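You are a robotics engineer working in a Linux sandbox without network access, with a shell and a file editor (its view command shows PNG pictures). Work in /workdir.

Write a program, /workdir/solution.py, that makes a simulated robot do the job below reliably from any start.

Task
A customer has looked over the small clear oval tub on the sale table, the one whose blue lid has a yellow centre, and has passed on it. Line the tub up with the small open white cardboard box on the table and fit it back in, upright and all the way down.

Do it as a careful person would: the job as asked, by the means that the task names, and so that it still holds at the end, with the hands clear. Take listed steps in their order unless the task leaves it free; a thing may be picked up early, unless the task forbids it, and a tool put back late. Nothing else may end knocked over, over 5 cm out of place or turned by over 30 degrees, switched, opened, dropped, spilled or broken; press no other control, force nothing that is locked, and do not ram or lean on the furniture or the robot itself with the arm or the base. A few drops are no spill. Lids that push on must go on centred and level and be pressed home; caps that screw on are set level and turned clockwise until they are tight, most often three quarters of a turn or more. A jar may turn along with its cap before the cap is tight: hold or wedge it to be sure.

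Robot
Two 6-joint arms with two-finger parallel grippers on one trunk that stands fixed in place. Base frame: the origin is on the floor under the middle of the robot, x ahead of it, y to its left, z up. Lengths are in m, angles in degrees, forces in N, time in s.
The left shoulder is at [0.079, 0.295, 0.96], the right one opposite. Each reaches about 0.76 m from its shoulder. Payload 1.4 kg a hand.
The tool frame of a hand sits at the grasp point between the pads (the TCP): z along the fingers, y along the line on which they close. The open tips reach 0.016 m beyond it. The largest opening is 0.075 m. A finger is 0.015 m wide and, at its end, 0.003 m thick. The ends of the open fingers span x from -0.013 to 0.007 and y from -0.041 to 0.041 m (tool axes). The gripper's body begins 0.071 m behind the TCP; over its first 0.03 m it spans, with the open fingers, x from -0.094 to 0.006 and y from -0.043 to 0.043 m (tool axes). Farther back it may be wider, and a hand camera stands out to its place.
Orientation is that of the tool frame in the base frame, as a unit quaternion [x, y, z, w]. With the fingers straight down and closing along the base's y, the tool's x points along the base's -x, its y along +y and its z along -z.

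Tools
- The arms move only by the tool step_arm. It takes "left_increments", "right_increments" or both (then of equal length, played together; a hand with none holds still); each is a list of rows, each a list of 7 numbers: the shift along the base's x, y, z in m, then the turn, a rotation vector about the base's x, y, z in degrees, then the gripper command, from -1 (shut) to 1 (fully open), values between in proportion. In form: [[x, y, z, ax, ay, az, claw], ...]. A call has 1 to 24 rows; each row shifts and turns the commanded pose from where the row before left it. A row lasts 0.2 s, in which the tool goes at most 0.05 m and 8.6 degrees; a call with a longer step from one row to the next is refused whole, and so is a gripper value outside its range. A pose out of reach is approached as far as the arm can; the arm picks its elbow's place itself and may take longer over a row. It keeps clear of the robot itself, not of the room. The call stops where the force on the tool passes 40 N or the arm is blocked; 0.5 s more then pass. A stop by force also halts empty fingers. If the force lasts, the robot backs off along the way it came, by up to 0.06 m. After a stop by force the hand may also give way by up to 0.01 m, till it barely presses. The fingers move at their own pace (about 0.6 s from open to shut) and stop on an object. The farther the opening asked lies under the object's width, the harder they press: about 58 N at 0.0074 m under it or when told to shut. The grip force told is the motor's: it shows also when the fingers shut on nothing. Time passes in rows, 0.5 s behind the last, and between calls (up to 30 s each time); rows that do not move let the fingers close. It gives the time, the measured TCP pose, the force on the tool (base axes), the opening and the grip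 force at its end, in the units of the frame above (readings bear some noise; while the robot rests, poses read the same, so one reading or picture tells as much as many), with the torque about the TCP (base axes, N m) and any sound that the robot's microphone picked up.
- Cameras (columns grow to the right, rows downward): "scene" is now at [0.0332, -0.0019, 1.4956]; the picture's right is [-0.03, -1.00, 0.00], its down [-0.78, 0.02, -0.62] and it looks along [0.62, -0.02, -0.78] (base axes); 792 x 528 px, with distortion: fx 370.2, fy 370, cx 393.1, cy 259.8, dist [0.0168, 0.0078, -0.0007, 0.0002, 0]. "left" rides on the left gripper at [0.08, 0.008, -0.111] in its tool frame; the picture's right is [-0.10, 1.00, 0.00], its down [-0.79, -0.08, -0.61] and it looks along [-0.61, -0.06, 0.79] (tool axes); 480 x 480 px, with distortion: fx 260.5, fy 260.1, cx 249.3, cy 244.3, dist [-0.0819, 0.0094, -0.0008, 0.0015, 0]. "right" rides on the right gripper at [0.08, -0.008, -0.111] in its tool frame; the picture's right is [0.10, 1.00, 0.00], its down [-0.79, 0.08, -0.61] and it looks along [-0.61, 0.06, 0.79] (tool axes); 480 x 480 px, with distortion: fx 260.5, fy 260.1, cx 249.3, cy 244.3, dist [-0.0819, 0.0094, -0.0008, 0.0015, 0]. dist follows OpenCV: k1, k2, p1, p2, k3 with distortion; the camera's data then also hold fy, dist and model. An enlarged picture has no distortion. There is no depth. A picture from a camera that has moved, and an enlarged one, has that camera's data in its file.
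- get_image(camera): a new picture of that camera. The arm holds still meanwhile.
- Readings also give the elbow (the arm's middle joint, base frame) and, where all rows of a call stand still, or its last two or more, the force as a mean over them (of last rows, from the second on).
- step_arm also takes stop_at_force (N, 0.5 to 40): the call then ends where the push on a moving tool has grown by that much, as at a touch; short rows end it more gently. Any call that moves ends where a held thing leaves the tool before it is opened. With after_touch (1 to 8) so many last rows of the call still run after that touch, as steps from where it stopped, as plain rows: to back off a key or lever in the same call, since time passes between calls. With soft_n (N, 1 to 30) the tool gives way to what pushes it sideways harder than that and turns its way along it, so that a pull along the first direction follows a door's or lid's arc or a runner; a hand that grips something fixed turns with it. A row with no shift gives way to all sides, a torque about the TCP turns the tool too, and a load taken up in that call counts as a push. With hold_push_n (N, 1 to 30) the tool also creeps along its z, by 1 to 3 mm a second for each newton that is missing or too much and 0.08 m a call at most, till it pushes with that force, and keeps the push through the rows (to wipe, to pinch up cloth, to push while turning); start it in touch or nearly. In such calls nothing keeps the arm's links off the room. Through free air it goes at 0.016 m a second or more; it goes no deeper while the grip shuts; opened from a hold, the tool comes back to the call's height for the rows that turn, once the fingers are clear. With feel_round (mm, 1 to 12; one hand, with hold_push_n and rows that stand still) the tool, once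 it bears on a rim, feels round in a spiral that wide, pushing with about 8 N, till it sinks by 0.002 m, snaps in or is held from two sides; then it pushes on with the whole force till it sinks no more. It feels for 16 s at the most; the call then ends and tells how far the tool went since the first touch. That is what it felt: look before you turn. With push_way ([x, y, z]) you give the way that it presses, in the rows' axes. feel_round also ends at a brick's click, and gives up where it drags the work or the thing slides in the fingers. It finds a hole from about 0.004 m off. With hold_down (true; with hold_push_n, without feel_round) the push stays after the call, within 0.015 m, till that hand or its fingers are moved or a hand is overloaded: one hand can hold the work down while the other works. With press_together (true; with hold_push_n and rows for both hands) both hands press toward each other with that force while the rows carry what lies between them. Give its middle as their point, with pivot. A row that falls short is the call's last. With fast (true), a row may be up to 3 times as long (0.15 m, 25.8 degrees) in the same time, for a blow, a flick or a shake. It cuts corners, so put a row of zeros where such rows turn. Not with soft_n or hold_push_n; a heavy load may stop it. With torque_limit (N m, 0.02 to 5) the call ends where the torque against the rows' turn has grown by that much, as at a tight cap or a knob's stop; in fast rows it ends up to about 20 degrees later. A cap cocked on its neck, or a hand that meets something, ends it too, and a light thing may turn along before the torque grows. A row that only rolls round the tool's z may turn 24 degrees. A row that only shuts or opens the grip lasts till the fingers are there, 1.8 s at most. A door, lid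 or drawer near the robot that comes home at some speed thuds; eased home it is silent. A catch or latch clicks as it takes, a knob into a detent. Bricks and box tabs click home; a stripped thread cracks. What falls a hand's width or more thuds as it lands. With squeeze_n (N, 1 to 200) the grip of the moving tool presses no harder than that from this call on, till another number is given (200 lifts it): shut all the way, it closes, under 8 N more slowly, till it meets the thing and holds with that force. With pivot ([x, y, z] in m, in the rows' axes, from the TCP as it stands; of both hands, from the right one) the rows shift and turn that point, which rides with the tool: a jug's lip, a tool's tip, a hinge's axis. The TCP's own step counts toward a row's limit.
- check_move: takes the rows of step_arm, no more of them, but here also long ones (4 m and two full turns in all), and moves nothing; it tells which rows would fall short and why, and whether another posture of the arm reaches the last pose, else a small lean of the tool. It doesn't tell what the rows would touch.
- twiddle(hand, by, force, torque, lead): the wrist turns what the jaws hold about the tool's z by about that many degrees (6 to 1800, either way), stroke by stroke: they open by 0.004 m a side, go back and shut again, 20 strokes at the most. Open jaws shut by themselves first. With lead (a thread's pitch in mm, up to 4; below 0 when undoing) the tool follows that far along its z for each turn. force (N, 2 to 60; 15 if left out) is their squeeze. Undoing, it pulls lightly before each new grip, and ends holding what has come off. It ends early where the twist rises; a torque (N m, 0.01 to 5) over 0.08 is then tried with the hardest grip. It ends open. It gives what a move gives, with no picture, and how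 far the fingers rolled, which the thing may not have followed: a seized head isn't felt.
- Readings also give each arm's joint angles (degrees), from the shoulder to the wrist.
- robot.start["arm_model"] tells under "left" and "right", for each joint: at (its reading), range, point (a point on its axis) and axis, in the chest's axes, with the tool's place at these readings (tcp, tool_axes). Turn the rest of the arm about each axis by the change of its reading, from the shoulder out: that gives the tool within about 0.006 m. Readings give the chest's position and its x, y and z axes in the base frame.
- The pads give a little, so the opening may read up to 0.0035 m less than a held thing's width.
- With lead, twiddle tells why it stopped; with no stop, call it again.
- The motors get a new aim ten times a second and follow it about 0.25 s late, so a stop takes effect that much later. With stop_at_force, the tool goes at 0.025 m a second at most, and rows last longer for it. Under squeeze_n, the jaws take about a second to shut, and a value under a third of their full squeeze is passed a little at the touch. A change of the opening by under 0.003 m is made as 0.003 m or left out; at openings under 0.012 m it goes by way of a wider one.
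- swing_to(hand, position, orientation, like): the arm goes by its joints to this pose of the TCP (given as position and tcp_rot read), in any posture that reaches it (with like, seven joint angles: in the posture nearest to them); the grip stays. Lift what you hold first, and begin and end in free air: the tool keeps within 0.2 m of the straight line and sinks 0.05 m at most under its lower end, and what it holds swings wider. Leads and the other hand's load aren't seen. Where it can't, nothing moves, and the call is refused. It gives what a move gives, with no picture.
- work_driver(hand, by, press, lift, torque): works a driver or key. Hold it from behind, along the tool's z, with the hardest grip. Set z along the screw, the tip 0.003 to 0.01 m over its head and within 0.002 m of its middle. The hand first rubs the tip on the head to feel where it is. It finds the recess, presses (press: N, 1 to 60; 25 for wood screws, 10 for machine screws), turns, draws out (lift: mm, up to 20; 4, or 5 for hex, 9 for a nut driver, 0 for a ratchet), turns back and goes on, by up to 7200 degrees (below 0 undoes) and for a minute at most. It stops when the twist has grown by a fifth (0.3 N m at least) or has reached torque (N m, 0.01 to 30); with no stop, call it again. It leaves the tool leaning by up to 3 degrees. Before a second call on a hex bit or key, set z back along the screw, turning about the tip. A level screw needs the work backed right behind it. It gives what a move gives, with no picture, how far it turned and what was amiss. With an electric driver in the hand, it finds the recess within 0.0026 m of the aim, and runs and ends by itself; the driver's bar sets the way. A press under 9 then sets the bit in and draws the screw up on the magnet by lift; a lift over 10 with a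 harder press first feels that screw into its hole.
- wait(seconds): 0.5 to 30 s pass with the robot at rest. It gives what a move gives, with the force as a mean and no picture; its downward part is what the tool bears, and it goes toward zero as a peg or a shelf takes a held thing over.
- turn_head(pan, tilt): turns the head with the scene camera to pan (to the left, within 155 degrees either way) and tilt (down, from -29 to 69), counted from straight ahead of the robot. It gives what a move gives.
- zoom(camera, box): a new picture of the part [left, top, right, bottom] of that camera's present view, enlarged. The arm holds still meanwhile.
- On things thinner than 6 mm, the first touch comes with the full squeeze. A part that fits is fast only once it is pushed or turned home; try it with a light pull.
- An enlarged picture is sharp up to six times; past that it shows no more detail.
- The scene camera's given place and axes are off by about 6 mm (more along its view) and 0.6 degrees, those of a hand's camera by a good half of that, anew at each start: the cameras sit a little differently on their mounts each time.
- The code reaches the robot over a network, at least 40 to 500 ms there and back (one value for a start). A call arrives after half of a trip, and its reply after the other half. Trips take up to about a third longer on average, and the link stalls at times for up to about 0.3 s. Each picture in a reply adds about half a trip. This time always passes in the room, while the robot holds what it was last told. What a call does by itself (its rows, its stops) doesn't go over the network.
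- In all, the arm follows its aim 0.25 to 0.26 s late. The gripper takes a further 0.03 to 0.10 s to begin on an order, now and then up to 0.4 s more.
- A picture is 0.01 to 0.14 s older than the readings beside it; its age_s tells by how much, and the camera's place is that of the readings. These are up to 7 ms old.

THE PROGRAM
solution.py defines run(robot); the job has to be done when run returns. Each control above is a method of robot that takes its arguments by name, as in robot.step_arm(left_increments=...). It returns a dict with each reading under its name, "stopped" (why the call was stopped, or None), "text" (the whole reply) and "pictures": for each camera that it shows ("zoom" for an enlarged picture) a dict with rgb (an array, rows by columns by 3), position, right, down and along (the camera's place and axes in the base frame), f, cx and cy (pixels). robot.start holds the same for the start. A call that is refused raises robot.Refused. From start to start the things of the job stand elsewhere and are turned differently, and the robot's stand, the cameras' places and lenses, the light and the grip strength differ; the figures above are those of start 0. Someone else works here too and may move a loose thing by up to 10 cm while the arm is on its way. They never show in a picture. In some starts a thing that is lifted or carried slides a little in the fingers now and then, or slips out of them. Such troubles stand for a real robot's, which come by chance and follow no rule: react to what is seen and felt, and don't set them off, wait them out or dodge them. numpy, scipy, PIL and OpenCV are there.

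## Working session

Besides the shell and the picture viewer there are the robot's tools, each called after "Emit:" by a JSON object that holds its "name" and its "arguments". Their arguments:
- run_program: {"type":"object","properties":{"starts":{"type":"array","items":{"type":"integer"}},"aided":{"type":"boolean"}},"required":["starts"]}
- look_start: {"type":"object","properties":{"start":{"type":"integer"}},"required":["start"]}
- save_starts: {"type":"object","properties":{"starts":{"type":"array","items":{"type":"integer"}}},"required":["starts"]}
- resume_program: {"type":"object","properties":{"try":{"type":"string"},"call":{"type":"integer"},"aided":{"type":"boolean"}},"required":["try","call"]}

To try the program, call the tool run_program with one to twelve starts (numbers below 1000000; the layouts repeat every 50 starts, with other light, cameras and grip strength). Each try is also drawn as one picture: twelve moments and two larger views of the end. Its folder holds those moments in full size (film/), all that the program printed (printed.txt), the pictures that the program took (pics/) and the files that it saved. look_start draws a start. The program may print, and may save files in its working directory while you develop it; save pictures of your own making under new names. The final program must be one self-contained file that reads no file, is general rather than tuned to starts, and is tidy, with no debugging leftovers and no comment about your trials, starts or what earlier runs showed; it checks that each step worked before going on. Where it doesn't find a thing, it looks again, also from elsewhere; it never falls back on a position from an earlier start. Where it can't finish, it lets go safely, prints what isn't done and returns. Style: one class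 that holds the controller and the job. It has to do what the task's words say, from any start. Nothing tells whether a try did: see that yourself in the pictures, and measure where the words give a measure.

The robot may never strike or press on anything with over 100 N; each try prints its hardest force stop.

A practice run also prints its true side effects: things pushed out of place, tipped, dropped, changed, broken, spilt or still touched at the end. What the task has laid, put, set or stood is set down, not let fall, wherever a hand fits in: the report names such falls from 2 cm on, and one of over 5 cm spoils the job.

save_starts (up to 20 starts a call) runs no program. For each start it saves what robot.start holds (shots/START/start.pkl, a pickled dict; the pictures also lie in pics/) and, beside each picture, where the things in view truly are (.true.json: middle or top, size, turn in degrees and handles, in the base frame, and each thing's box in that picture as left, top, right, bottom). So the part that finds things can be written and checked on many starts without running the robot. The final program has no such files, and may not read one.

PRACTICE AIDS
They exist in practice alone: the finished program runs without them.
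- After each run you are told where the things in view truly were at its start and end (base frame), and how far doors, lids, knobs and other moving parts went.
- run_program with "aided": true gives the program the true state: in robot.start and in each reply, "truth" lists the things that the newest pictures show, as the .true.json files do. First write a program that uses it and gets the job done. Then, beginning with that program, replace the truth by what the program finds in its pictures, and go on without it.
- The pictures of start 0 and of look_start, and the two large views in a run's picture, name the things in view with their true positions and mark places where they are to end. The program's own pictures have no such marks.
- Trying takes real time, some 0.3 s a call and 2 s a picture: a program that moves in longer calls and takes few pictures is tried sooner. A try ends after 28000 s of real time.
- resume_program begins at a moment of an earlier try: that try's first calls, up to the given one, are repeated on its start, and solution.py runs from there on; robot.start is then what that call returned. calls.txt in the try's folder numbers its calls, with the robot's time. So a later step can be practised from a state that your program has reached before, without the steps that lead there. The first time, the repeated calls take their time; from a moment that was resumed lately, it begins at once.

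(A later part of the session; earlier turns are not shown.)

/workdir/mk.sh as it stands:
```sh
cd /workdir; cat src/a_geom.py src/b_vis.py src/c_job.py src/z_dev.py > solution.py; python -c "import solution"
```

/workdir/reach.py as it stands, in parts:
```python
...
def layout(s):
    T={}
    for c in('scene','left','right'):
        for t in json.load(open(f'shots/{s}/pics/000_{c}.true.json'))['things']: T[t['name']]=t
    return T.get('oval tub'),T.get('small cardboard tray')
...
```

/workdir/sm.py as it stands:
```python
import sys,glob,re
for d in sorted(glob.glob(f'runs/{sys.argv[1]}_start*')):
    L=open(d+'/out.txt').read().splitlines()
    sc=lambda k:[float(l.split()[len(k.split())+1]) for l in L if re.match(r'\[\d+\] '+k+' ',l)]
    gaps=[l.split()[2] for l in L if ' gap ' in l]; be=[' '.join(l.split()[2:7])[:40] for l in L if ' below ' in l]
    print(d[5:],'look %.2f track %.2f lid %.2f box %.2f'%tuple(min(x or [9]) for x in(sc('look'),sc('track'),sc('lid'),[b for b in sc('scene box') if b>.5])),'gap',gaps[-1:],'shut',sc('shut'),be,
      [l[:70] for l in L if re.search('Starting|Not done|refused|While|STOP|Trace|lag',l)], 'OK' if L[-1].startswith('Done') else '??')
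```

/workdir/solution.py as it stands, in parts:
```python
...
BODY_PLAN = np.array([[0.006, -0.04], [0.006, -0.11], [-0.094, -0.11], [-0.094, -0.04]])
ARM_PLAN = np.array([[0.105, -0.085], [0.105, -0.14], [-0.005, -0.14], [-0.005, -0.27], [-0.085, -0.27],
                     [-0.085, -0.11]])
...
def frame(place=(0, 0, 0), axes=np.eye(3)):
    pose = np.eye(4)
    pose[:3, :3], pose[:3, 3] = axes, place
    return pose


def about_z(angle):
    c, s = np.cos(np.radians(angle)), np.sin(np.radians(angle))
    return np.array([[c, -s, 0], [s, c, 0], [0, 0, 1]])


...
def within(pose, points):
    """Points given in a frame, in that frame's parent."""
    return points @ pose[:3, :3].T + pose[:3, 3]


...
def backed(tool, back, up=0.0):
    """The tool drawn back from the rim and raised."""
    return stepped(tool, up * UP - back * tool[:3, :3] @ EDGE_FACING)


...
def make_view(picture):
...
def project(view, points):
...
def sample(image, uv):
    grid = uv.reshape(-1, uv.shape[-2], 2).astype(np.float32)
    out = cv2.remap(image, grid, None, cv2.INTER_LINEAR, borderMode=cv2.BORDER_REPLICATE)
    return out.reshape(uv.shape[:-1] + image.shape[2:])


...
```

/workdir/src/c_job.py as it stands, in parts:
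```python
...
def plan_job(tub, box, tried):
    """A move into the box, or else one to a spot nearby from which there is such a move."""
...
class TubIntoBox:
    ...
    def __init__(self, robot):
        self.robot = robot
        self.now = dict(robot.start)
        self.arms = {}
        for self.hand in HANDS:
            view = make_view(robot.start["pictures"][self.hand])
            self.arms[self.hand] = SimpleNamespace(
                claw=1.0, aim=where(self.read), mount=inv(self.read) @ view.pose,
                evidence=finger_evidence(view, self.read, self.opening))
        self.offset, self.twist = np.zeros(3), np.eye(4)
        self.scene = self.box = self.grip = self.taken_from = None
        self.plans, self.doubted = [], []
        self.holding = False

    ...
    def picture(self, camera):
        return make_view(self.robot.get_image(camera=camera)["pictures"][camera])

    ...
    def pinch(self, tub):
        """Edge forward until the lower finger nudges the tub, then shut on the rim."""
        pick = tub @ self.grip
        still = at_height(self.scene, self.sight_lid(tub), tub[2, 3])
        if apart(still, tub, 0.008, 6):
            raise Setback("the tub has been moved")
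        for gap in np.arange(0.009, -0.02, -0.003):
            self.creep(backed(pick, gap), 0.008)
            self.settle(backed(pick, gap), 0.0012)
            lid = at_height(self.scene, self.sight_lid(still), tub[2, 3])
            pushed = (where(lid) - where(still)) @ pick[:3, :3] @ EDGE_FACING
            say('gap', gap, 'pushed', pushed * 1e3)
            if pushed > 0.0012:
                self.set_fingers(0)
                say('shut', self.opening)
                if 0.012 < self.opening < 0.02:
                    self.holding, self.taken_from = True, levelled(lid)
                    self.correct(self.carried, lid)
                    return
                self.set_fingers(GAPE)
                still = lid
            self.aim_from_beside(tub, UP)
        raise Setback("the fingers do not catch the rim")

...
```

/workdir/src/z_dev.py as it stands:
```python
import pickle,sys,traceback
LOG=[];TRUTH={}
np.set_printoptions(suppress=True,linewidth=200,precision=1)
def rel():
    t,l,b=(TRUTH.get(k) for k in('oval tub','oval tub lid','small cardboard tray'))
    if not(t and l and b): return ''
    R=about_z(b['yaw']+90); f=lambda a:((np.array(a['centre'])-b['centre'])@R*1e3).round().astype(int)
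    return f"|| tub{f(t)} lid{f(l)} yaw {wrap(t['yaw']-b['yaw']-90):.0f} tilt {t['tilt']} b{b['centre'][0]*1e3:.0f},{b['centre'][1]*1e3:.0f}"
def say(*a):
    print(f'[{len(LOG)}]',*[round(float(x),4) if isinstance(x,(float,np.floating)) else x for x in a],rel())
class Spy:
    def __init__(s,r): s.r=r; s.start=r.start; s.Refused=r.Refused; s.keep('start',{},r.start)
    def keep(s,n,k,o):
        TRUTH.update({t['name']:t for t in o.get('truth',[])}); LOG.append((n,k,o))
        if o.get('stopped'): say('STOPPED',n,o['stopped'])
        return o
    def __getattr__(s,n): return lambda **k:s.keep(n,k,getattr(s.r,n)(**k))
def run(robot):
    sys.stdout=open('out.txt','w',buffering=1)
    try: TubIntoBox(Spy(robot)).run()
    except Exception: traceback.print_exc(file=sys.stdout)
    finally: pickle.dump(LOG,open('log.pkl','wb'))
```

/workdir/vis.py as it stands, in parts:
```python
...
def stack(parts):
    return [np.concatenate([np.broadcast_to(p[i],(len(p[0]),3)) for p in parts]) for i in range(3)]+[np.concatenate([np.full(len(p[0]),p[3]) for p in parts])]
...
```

Emit:
{"name": "run_program", "arguments": {"starts": [51,70,71,72,73,74,75,76,77,78,79,100]}}

```text
start 51: the program ran to its end; ended at 97 s after 111 calls; force stops 0; side effects: none; picture: runs/018_start51/film.png
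truly, at the start (base frame, m): oval tub middle [0.608, 0.202, 0.85], turned 83.0 degrees; oval tub lid middle [0.608, 0.202, 0.896], turned 83.0 degrees; small cardboard tray middle [0.559, 0.005, 0.827], turned 22.0 degrees
truly, at the end (base frame, m): oval tub middle [0.561, 0.004, 0.854], turned 112.0 degrees; white box top [0.559, 0.005, 0.804], turned 22.0 degrees
truly, parts that move: kitchen scale tare button slides from 0 (shut) to 2 (open) mm: -0 at the start, -0 to -0 on the way, -0 at the end; pepper-labeled shaker flap turns from 0 (shut) to 120 (open) degrees: -0 at the start, -0 to -0 on the way, -0 at the end; scale power switch slides from 0 (shut) to 8 (open) mm: 0 at the start, 0 to 0 on the way, 0 at the end; salt-labeled shaker flap turns from 0 (shut) to 120 (open) degrees: -0 at the start, -0 to -0 on the way, -0 at the end

start 70: the program ran to its end; ended at 110 s after 106 calls; force stops 0; side effects: none; picture: runs/018_start70/film.png
truly, at the start (base frame, m): oval tub middle [0.539, 0.231, 0.85], turned -179.0 degrees; small cardboard tray middle [0.588, -0.123, 0.827], turned -179.0 degrees; oval tub lid middle [0.539, 0.231, 0.896], turned -179.0 degrees
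truly, at the end (base frame, m): oval tub middle [0.587, -0.121, 0.854], turned 91.0 degrees; oval tub lid middle [0.587, -0.121, 0.9], turned 91.0 degrees
truly, parts that move: kitchen scale tare button slides from 0 (shut) to 2 (open) mm: -0 at the start, -0 to -0 on the way, -0 at the end; pepper-labeled shaker flap turns from 0 (shut) to 120 (open) degrees: -0 at the start, -0 to -0 on the way, -0 at the end; scale power switch slides from 0 (shut) to 8 (open) mm: 0 at the start, 0 to 0 on the way, 0 at the end; salt-labeled shaker flap turns from 0 (shut) to 120 (open) degrees: -0 at the start, -0 to -0 on the way, -0 at the end; dial turns from 0 (shut) to 355 (open) degrees: 0 at the start, 0 to 0 on the way, 0 at the end

start 71: the program ran to its end; ended at 97 s after 86 calls; force stops 0; side effects: none; picture: runs/018_start71/film.png
truly, at the start (base frame, m): oval tub middle [0.5, 0.092, 0.85], turned 156.0 degrees; white box top [0.652, -0.161, 0.804], turned 178.0 degrees; oval tub lid middle [0.5, 0.092, 0.896], turned 156.0 degrees
truly, at the end (base frame, m): oval tub middle [0.653, -0.161, 0.854], turned 88.0 degrees
truly, parts that move: pepper-labeled shaker flap turns from 0 (shut) to 120 (open) degrees: -0 at the start, -0 to -0 on the way, -0 at the end; kitchen scale tare button slides from 0 (shut) to 2 (open) mm: -0 at the start, -0 to -0 on the way, -0 at the end; salt-labeled shaker flap turns from 0 (shut) to 120 (open) degrees: -0 at the start, -0 to -0 on the way, -0 at the end; scale power switch slides from 0 (shut) to 8 (open) mm: 0 at the start, 0 to 0 on the way, 0 at the end; dial turns from 0 (shut) to 355 (open) degrees: 0 at the start, 0 to 0 on the way, 0 at the end

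start 72: the program ran to its end; ended at 122 s after 84 calls; force stops 0; side effects: none; picture: runs/018_start72/film.png
truly, at the start (base frame, m): oval tub middle [0.72, 0.03, 0.85], turned 73.0 degrees; white box top [0.639, -0.134, 0.804], turned 26.0 degrees; small cardboard tray middle [0.639, -0.134, 0.827], turned 26.0 degrees
truly, at the end (base frame, m): oval tub middle [0.639, -0.135, 0.854], turned 114.0 degrees; white box top [0.639, -0.134, 0.804], turned 26.0 degrees
truly, parts that move: pepper-labeled shaker flap turns from 0 (shut) to 120 (open) degrees: -0 at the start, -0 to -0 on the way, -0 at the end; salt-labeled shaker flap turns from 0 (shut) to 120 (open) degrees: -0 at the start, -0 to -0 on the way, -0 at the end; scale power switch slides from 0 (shut) to 8 (open) mm: 0 at the start, 0 to 0 on the way, 0 at the end; kitchen scale tare button slides from 0 (shut) to 2 (open) mm: -0 at the start, -0 to -0 on the way, -0 at the end; dial turns from 0 (shut) to 355 (open) degrees: 0 at the start, 0 to 0 on the way, 0 at the end

start 73: the program ran to its end; ended at 82 s after 85 calls; force stops 0; side effects: none; picture: runs/018_start73/film.png
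truly, at the start (base frame, m): oval tub middle [0.548, 0.213, 0.85], turned -143.0 degrees; white box top [0.639, 0.025, 0.804], turned 104.0 degrees; oval tub lid middle [0.548, 0.213, 0.896], turned -143.0 degrees; small cardboard tray middle [0.639, 0.025, 0.827], turned 104.0 degrees
truly, at the end (base frame, m): oval tub middle [0.638, 0.023, 0.854], turned -166.0 degrees; white box top [0.639, 0.025, 0.804], turned 104.0 degrees
truly, parts that move: kitchen scale tare button slides from 0 (shut) to 2 (open) mm: -0 at the start, -0 to -0 on the way, -0 at the end; scale power switch slides from 0 (shut) to 8 (open) mm: 0 at the start, 0 to 0 on the way, 0 at the end; pepper-labeled shaker flap turns from 0 (shut) to 120 (open) degrees: -0 at the start, -0 to -0 on the way, -0 at the end; salt-labeled shaker flap turns from 0 (shut) to 120 (open) degrees: -0 at the start, -0 to -0 on the way, -0 at the end; dial turns from 0 (shut) to 355 (open) degrees: 0 at the start, 0 to 0 on the way, 0 at the end

start 74: the program ran to its end; ended at 83 s after 91 calls; force stops 0; side effects: none; picture: runs/018_start74/film.png
truly, at the start (base frame, m): oval tub middle [0.516, 0.013, 0.85], turned -83.0 degrees; oval tub lid middle [0.516, 0.013, 0.896], turned -83.0 degrees; small cardboard tray middle [0.611, -0.182, 0.827], turned 171.0 degrees
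truly, at the end (base frame, m): oval tub middle [0.611, -0.182, 0.854], turned -100.0 degrees; oval tub lid middle [0.611, -0.182, 0.9], turned -100.0 degrees; small cardboard tray middle [0.611, -0.182, 0.827], turned 171.0 degrees
truly, parts that move: kitchen scale tare button slides from 0 (shut) to 2 (open) mm: -0 at the start, -0 to -0 on the way, -0 at the end; pepper-labeled shaker flap turns from 0 (shut) to 120 (open) degrees: -0 at the start, -0 to -0 on the way, -0 at the end; salt-labeled shaker flap turns from 0 (shut) to 120 (open) degrees: -0 at the start, -0 to -0 on the way, -0 at the end; scale power switch slides from 0 (shut) to 8 (open) mm: 0 at the start, 0 to 0 on the way, 0 at the end; dial turns from 0 (shut) to 355 (open) degrees: 0 at the start, 0 to 0 on the way, 0 at the end

start 75: the program ran to its end; ended at 109 s after 104 calls; force stops 0; side effects: none; picture: runs/018_start75/film.png
truly, at the start (base frame, m): oval tub middle [0.546, 0.26, 0.85], turned -118.0 degrees; small cardboard tray middle [0.61, -0.168, 0.827], turned 9.0 degrees; oval tub lid middle [0.546, 0.26, 0.896], turned -118.0 degrees
truly, at the end (base frame, m): oval tub middle [0.613, -0.17, 0.854], turned -82.0 degrees; white box top [0.61, -0.168, 0.804], turned 9.0 degrees; oval tub lid middle [0.613, -0.17, 0.9], turned -82.0 degrees; small cardboard tray middle [0.61, -0.168, 0.827], turned 9.0 degrees
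truly, parts that move: kitchen scale tare button slides from 0 (shut) to 2 (open) mm: -0 at the start, -0 to -0 on the way, -0 at the end; pepper-labeled shaker flap turns from 0 (shut) to 120 (open) degrees: -0 at the start, -0 to -0 on the way, -0 at the end; scale power switch slides from 0 (shut) to 8 (open) mm: 0 at the start, 0 to 0 on the way, 0 at the end; salt-labeled shaker flap turns from 0 (shut) to 120 (open) degrees: -0 at the start, -0 to -0 on the way, -0 at the end; dial turns from 0 (shut) to 355 (open) degrees: 0 at the start, 0 to 0 on the way, 0 at the end

start 76: the program ran to its end; ended at 106 s after 82 calls; force stops 0; side effects: none; picture: runs/018_start76/film.png
truly, at the start (base frame, m): oval tub middle [0.655, -0.052, 0.85], turned 28.0 degrees; white box top [0.503, -0.136, 0.804], turned 158.0 degrees; small cardboard tray middle [0.503, -0.136, 0.827], turned 158.0 degrees; oval tub lid middle [0.655, -0.052, 0.896], turned 28.0 degrees
truly, at the end (base frame, m): oval tub middle [0.505, -0.136, 0.854], turned 68.0 degrees; white box top [0.503, -0.136, 0.804], turned 158.0 degrees; oval tub lid middle [0.505, -0.136, 0.9], turned 68.0 degrees; small cardboard tray middle [0.503, -0.136, 0.827], turned 158.0 degrees
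truly, parts that move: pepper-labeled shaker flap turns from 0 (shut) to 120 (open) degrees: -0 at the start, -0 to -0 on the way, -0 at the end; salt-labeled shaker flap turns from 0 (shut) to 120 (open) degrees: -0 at the start, -0 to -0 on the way, -0 at the end; dial turns from 0 (shut) to 355 (open) degrees: 0 at the start, 0 to 0 on the way, 0 at the end; kitchen scale tare button slides from 0 (shut) to 2 (open) mm: -0 at the start, -0 to -0 on the way, -0 at the end

start 77: the program ran to its end; ended at 81 s after 83 calls; force stops 0; side effects: none; picture: runs/018_start77/film.png
truly, at the start (base frame, m): oval tub middle [0.614, -0.052, 0.85], turned 12.0 degrees; white box top [0.527, -0.183, 0.804], turned 81.0 degrees; small cardboard tray middle [0.527, -0.183, 0.827], turned 81.0 degrees; oval tub lid middle [0.614, -0.052, 0.896], turned 12.0 degrees
truly, at the end (base frame, m): oval tub middle [0.527, -0.185, 0.854], turned -9.0 degrees; white box top [0.527, -0.183, 0.804], turned 81.0 degrees; oval tub lid middle [0.527, -0.185, 0.9], turned -9.0 degrees; small cardboard tray middle [0.527, -0.183, 0.827], turned 81.0 degrees
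truly, parts that move: pepper-labeled shaker flap turns from 0 (shut) to 120 (open) degrees: -0 at the start, -0 to -0 on the way, -0 at the end; kitchen scale tare button slides from 0 (shut) to 2 (open) mm: -0 at the start, -0 to -0 on the way, -0 at the end; salt-labeled shaker flap turns from 0 (shut) to 120 (open) degrees: -0 at the start, -0 to -0 on the way, -0 at the end; dial turns from 0 (shut) to 355 (open) degrees: 0 at the start, 0 to 0 on the way, 0 at the end

start 78: the program ran to its end; ended at 144 s after 129 calls; force stops 0; side effects: none; picture: runs/018_start78/film.png
truly, at the start (base frame, m): oval tub middle [0.554, 0.2, 0.85], turned 21.0 degrees; oval tub lid middle [0.554, 0.2, 0.896], turned 21.0 degrees; small cardboard tray middle [0.55, -0.06, 0.827], turned 140.0 degrees
truly, at the end (base frame, m): oval tub middle [0.55, -0.062, 0.854], turned 50.0 degrees; white box top [0.55, -0.06, 0.804], turned 140.0 degrees; oval tub lid middle [0.55, -0.062, 0.9], turned 50.0 degrees
truly, parts that move: kitchen scale tare button slides from 0 (shut) to 2 (open) mm: -0 at the start, -0 to -0 on the way, -0 at the end; pepper-labeled shaker flap turns from 0 (shut) to 120 (open) degrees: -0 at the start, -0 to -0 on the way, -0 at the end; salt-labeled shaker flap turns from 0 (shut) to 120 (open) degrees: -0 at the start, -0 to -0 on the way, -0 at the end; scale power switch slides from 0 (shut) to 8 (open) mm: 0 at the start, 0 to 0 on the way, 0 at the end

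start 79: the program ran to its end; ended at 115 s after 104 calls; force stops 0; side effects: none; picture: runs/018_start79/film.png
truly, at the start (base frame, m): oval tub middle [0.526, 0.208, 0.85], turned -27.0 degrees; white box top [0.642, 0.016, 0.804], turned -36.0 degrees; oval tub lid middle [0.526, 0.208, 0.896], turned -27.0 degrees; small cardboard tray middle [0.642, 0.016, 0.827], turned -36.0 degrees
truly, at the end (base frame, m): oval tub middle [0.641, 0.013, 0.854], turned 54.0 degrees; white box top [0.641, 0.016, 0.804], turned -36.0 degrees
truly, parts that move: kitchen scale tare button slides from 0 (shut) to 2 (open) mm: -0 at the start, -0 to -0 on the way, -0 at the end; scale power switch slides from 0 (shut) to 8 (open) mm: 0 at the start, 0 to 0 on the way, 0 at the end; pepper-labeled shaker flap turns from 0 (shut) to 120 (open) degrees: -0 at the start, -0 to -0 on the way, -0 at the end; salt-labeled shaker flap turns from 0 (shut) to 120 (open) degrees: -0 at the start, -0 to -0 on the way, -0 at the end; dial turns from 0 (shut) to 355 (open) degrees: 0 at the start, 0 to 0 on the way, 0 at the end

start 100: the program ran to its end; ended at 69 s after 77 calls; force stops 0; side effects: none; picture: runs/018_start100/film.png
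truly, at the start (base frame, m): oval tub middle [0.662, 0.168, 0.85], turned -70.0 degrees; small cardboard tray middle [0.6, -0.012, 0.827], turned 177.0 degrees; oval tub lid middle [0.662, 0.168, 0.896], turned -70.0 degrees
truly, at the end (base frame, m): oval tub middle [0.6, -0.012, 0.854], turned -93.0 degrees; white box top [0.6, -0.012, 0.804], turned 177.0 degrees
truly, parts that move: kitchen scale tare button slides from 0 (shut) to 2 (open) mm: -0 at the start, -0 to -0 on the way, -0 at the end; pepper-labeled shaker flap turns from 0 (shut) to 120 (open) degrees: -0 at the start, -0 to -0 on the way, -0 at the end; salt-labeled shaker flap turns from 0 (shut) to 120 (open) degrees: -0 at the start, -0 to -0 on the way, -0 at the end; scale power switch slides from 0 (shut) to 8 (open) mm: 0 at the start, 0 to 0 on the way, 0 at the end; dial turns from 0 (shut) to 355 (open) degrees: 0 at the start, 0 to 0 on the way, 0 at the end
```

```bash
cd /workdir && python sm.py 018
```

```text
018_start100 look 0.77 track 0.70 lid 0.99 box 0.74 gap ['-0.0'] shut [0.0153] ['0.5505 0.77 [-0.9 -2.5 2.7]'] [] OK
018_start51 look 0.97 track 0.72 lid 0.96 box 0.77 gap ['-0.012'] shut [0.0155] ['0.8197 0.6908 [-0.1 -0.9 1.3]'] [] OK
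018_start70 look 0.99 track 0.79 lid 0.96 box 0.89 gap ['-0.012'] shut [0.0153] ['0.9015 0.8071 [ 2.8 2.2'] [] OK
018_start71 look 1.00 track 0.59 lid 0.96 box 0.90 gap ['-0.009'] shut [0.0154] ['0.7892 0.7707 [ 1.3 2.7'] [] OK
018_start72 look 0.99 track 0.82 lid 0.97 box 0.83 gap ['0.003'] shut [0.0155] ['0.7958 0.7063 [-2.4 -5.9 -1.3]'] [] OK
018_start73 look 0.88 track 0.86 lid 0.96 box 0.82 gap ['-0.003'] shut [0.0154] ['0.8181 0.736 [ 6.8 1.2'] [] OK
018_start74 look 0.97 track 0.71 lid 0.95 box 0.91 gap ['-0.009'] shut [0.0154] ['0.7859 0.7597 [-3.1 -5.3 -2.7]'] [] OK
018_start75 look 0.98 track 0.73 lid 0.99 box 0.85 gap ['-0.003'] shut [0.0153] ['0.9777 0.754 [ 2.3 -1.8'] [] OK
018_start76 look 0.85 track 0.74 lid 0.93 box 0.85 gap ['-0.0'] shut [0.0153] ['0.8012 0.8689 [-0.7 -3.8 -2.4]'] [] OK
018_start77 look 0.93 track 0.73 lid 0.98 box 0.84 gap ['-0.003'] shut [0.0154] ['0.5972 0.7828 [-0.2 2. 4.1]'] [] OK
018_start78 look 0.96 track 0.69 lid 0.98 box 0.78 gap ['-0.012'] shut [0.0153] ['0.8447 0.8426 [ 4.6 -2.1'] [] OK
018_start79 look 0.98 track 0.73 lid 1.00 box 0.94 gap ['-0.009'] shut [0.0153] ['0.692 0.8086 [5.5 0.5 2.2]'] [] OK
```

```bash
cd /workdir && sed -i 's/np.arange(0.009, -0.02, -0.003)/np.arange(0.009, -0.029, -0.003)/' src/c_job.py && sh mk.sh && cat > t38.py <<'EOF'
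from solution import *
from reach import layout
rows=[]
for s in range(30):
    t,b=layout(s)
    if not(t and b): continue
    tub=frame([*t['centre'][:2],.896],about_z(t['yaw'])); box=frame(b['centre'],about_z(b['yaw']+90)); tried=[]
    o=[]
    for k in range(2):
        p=plan_job(tub,box,tried); tried.append(p)
        f=lambda O:max(within(backed(q@p.grip,.025),np.insert(O,1,0,axis=1))[:,0].max() for q in (tub,p.goal))
        o+=[f(BODY_PLAN),f(ARM_PLAN)]
    rows.append((s,tub[0,3],*o))
A=np.array(rows); np.set_printoptions(precision=3); print(A[A[:,2:].max(1)>.70])
EOF
python t38.py; python - <<'EOF'
import cv2,numpy as np,pickle,sys
sys.path.insert(0,'/workdir')
from solution import *
ims=[]
for s in ('018_start72','018_start77'):
    L=pickle.load(open(f'/workdir/runs/{s}/log.pkl','rb')); p=[o for n,k,o in L if n=='get_image'][0]['pictures']['scene']; v=make_view(p)
    G=np.stack(np.meshgrid(np.arange(1.1,.4,-.001),np.arange(.5,-.5,-.001),indexing='ij'),-1)
    im=sample(v.rgb,project(v,np.dstack([G,np.full(G.shape[:2],.8)])))[...,::-1].astype(np.uint8).copy()
    for x in (.6,.7,.8,.9): cv2.line(im,(0,int((1.1-x)*1e3)),(999,int((1.1-x)*1e3)),(0,0,255),1); cv2.putText(im,str(x),(0,int((1.1-x)*1e3)),0,.6,(0,255,255),2)
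    ims.append(im)
cv2.imwrite('/workdir/v/a.png',np.hstack(ims))
EOF
```

```text
[[ 2.     0.676  0.635  0.703  0.635  0.703]
 [ 4.     0.669  0.657  0.619  0.677  0.744]
 [ 8.     0.588  0.629  0.7    0.59   0.542]
 [ 9.     0.682  0.694  0.755  0.671  0.629]
 [22.     0.72   0.719  0.776  0.706  0.661]
 [29.     0.526  0.583  0.565  0.683  0.776]]
```

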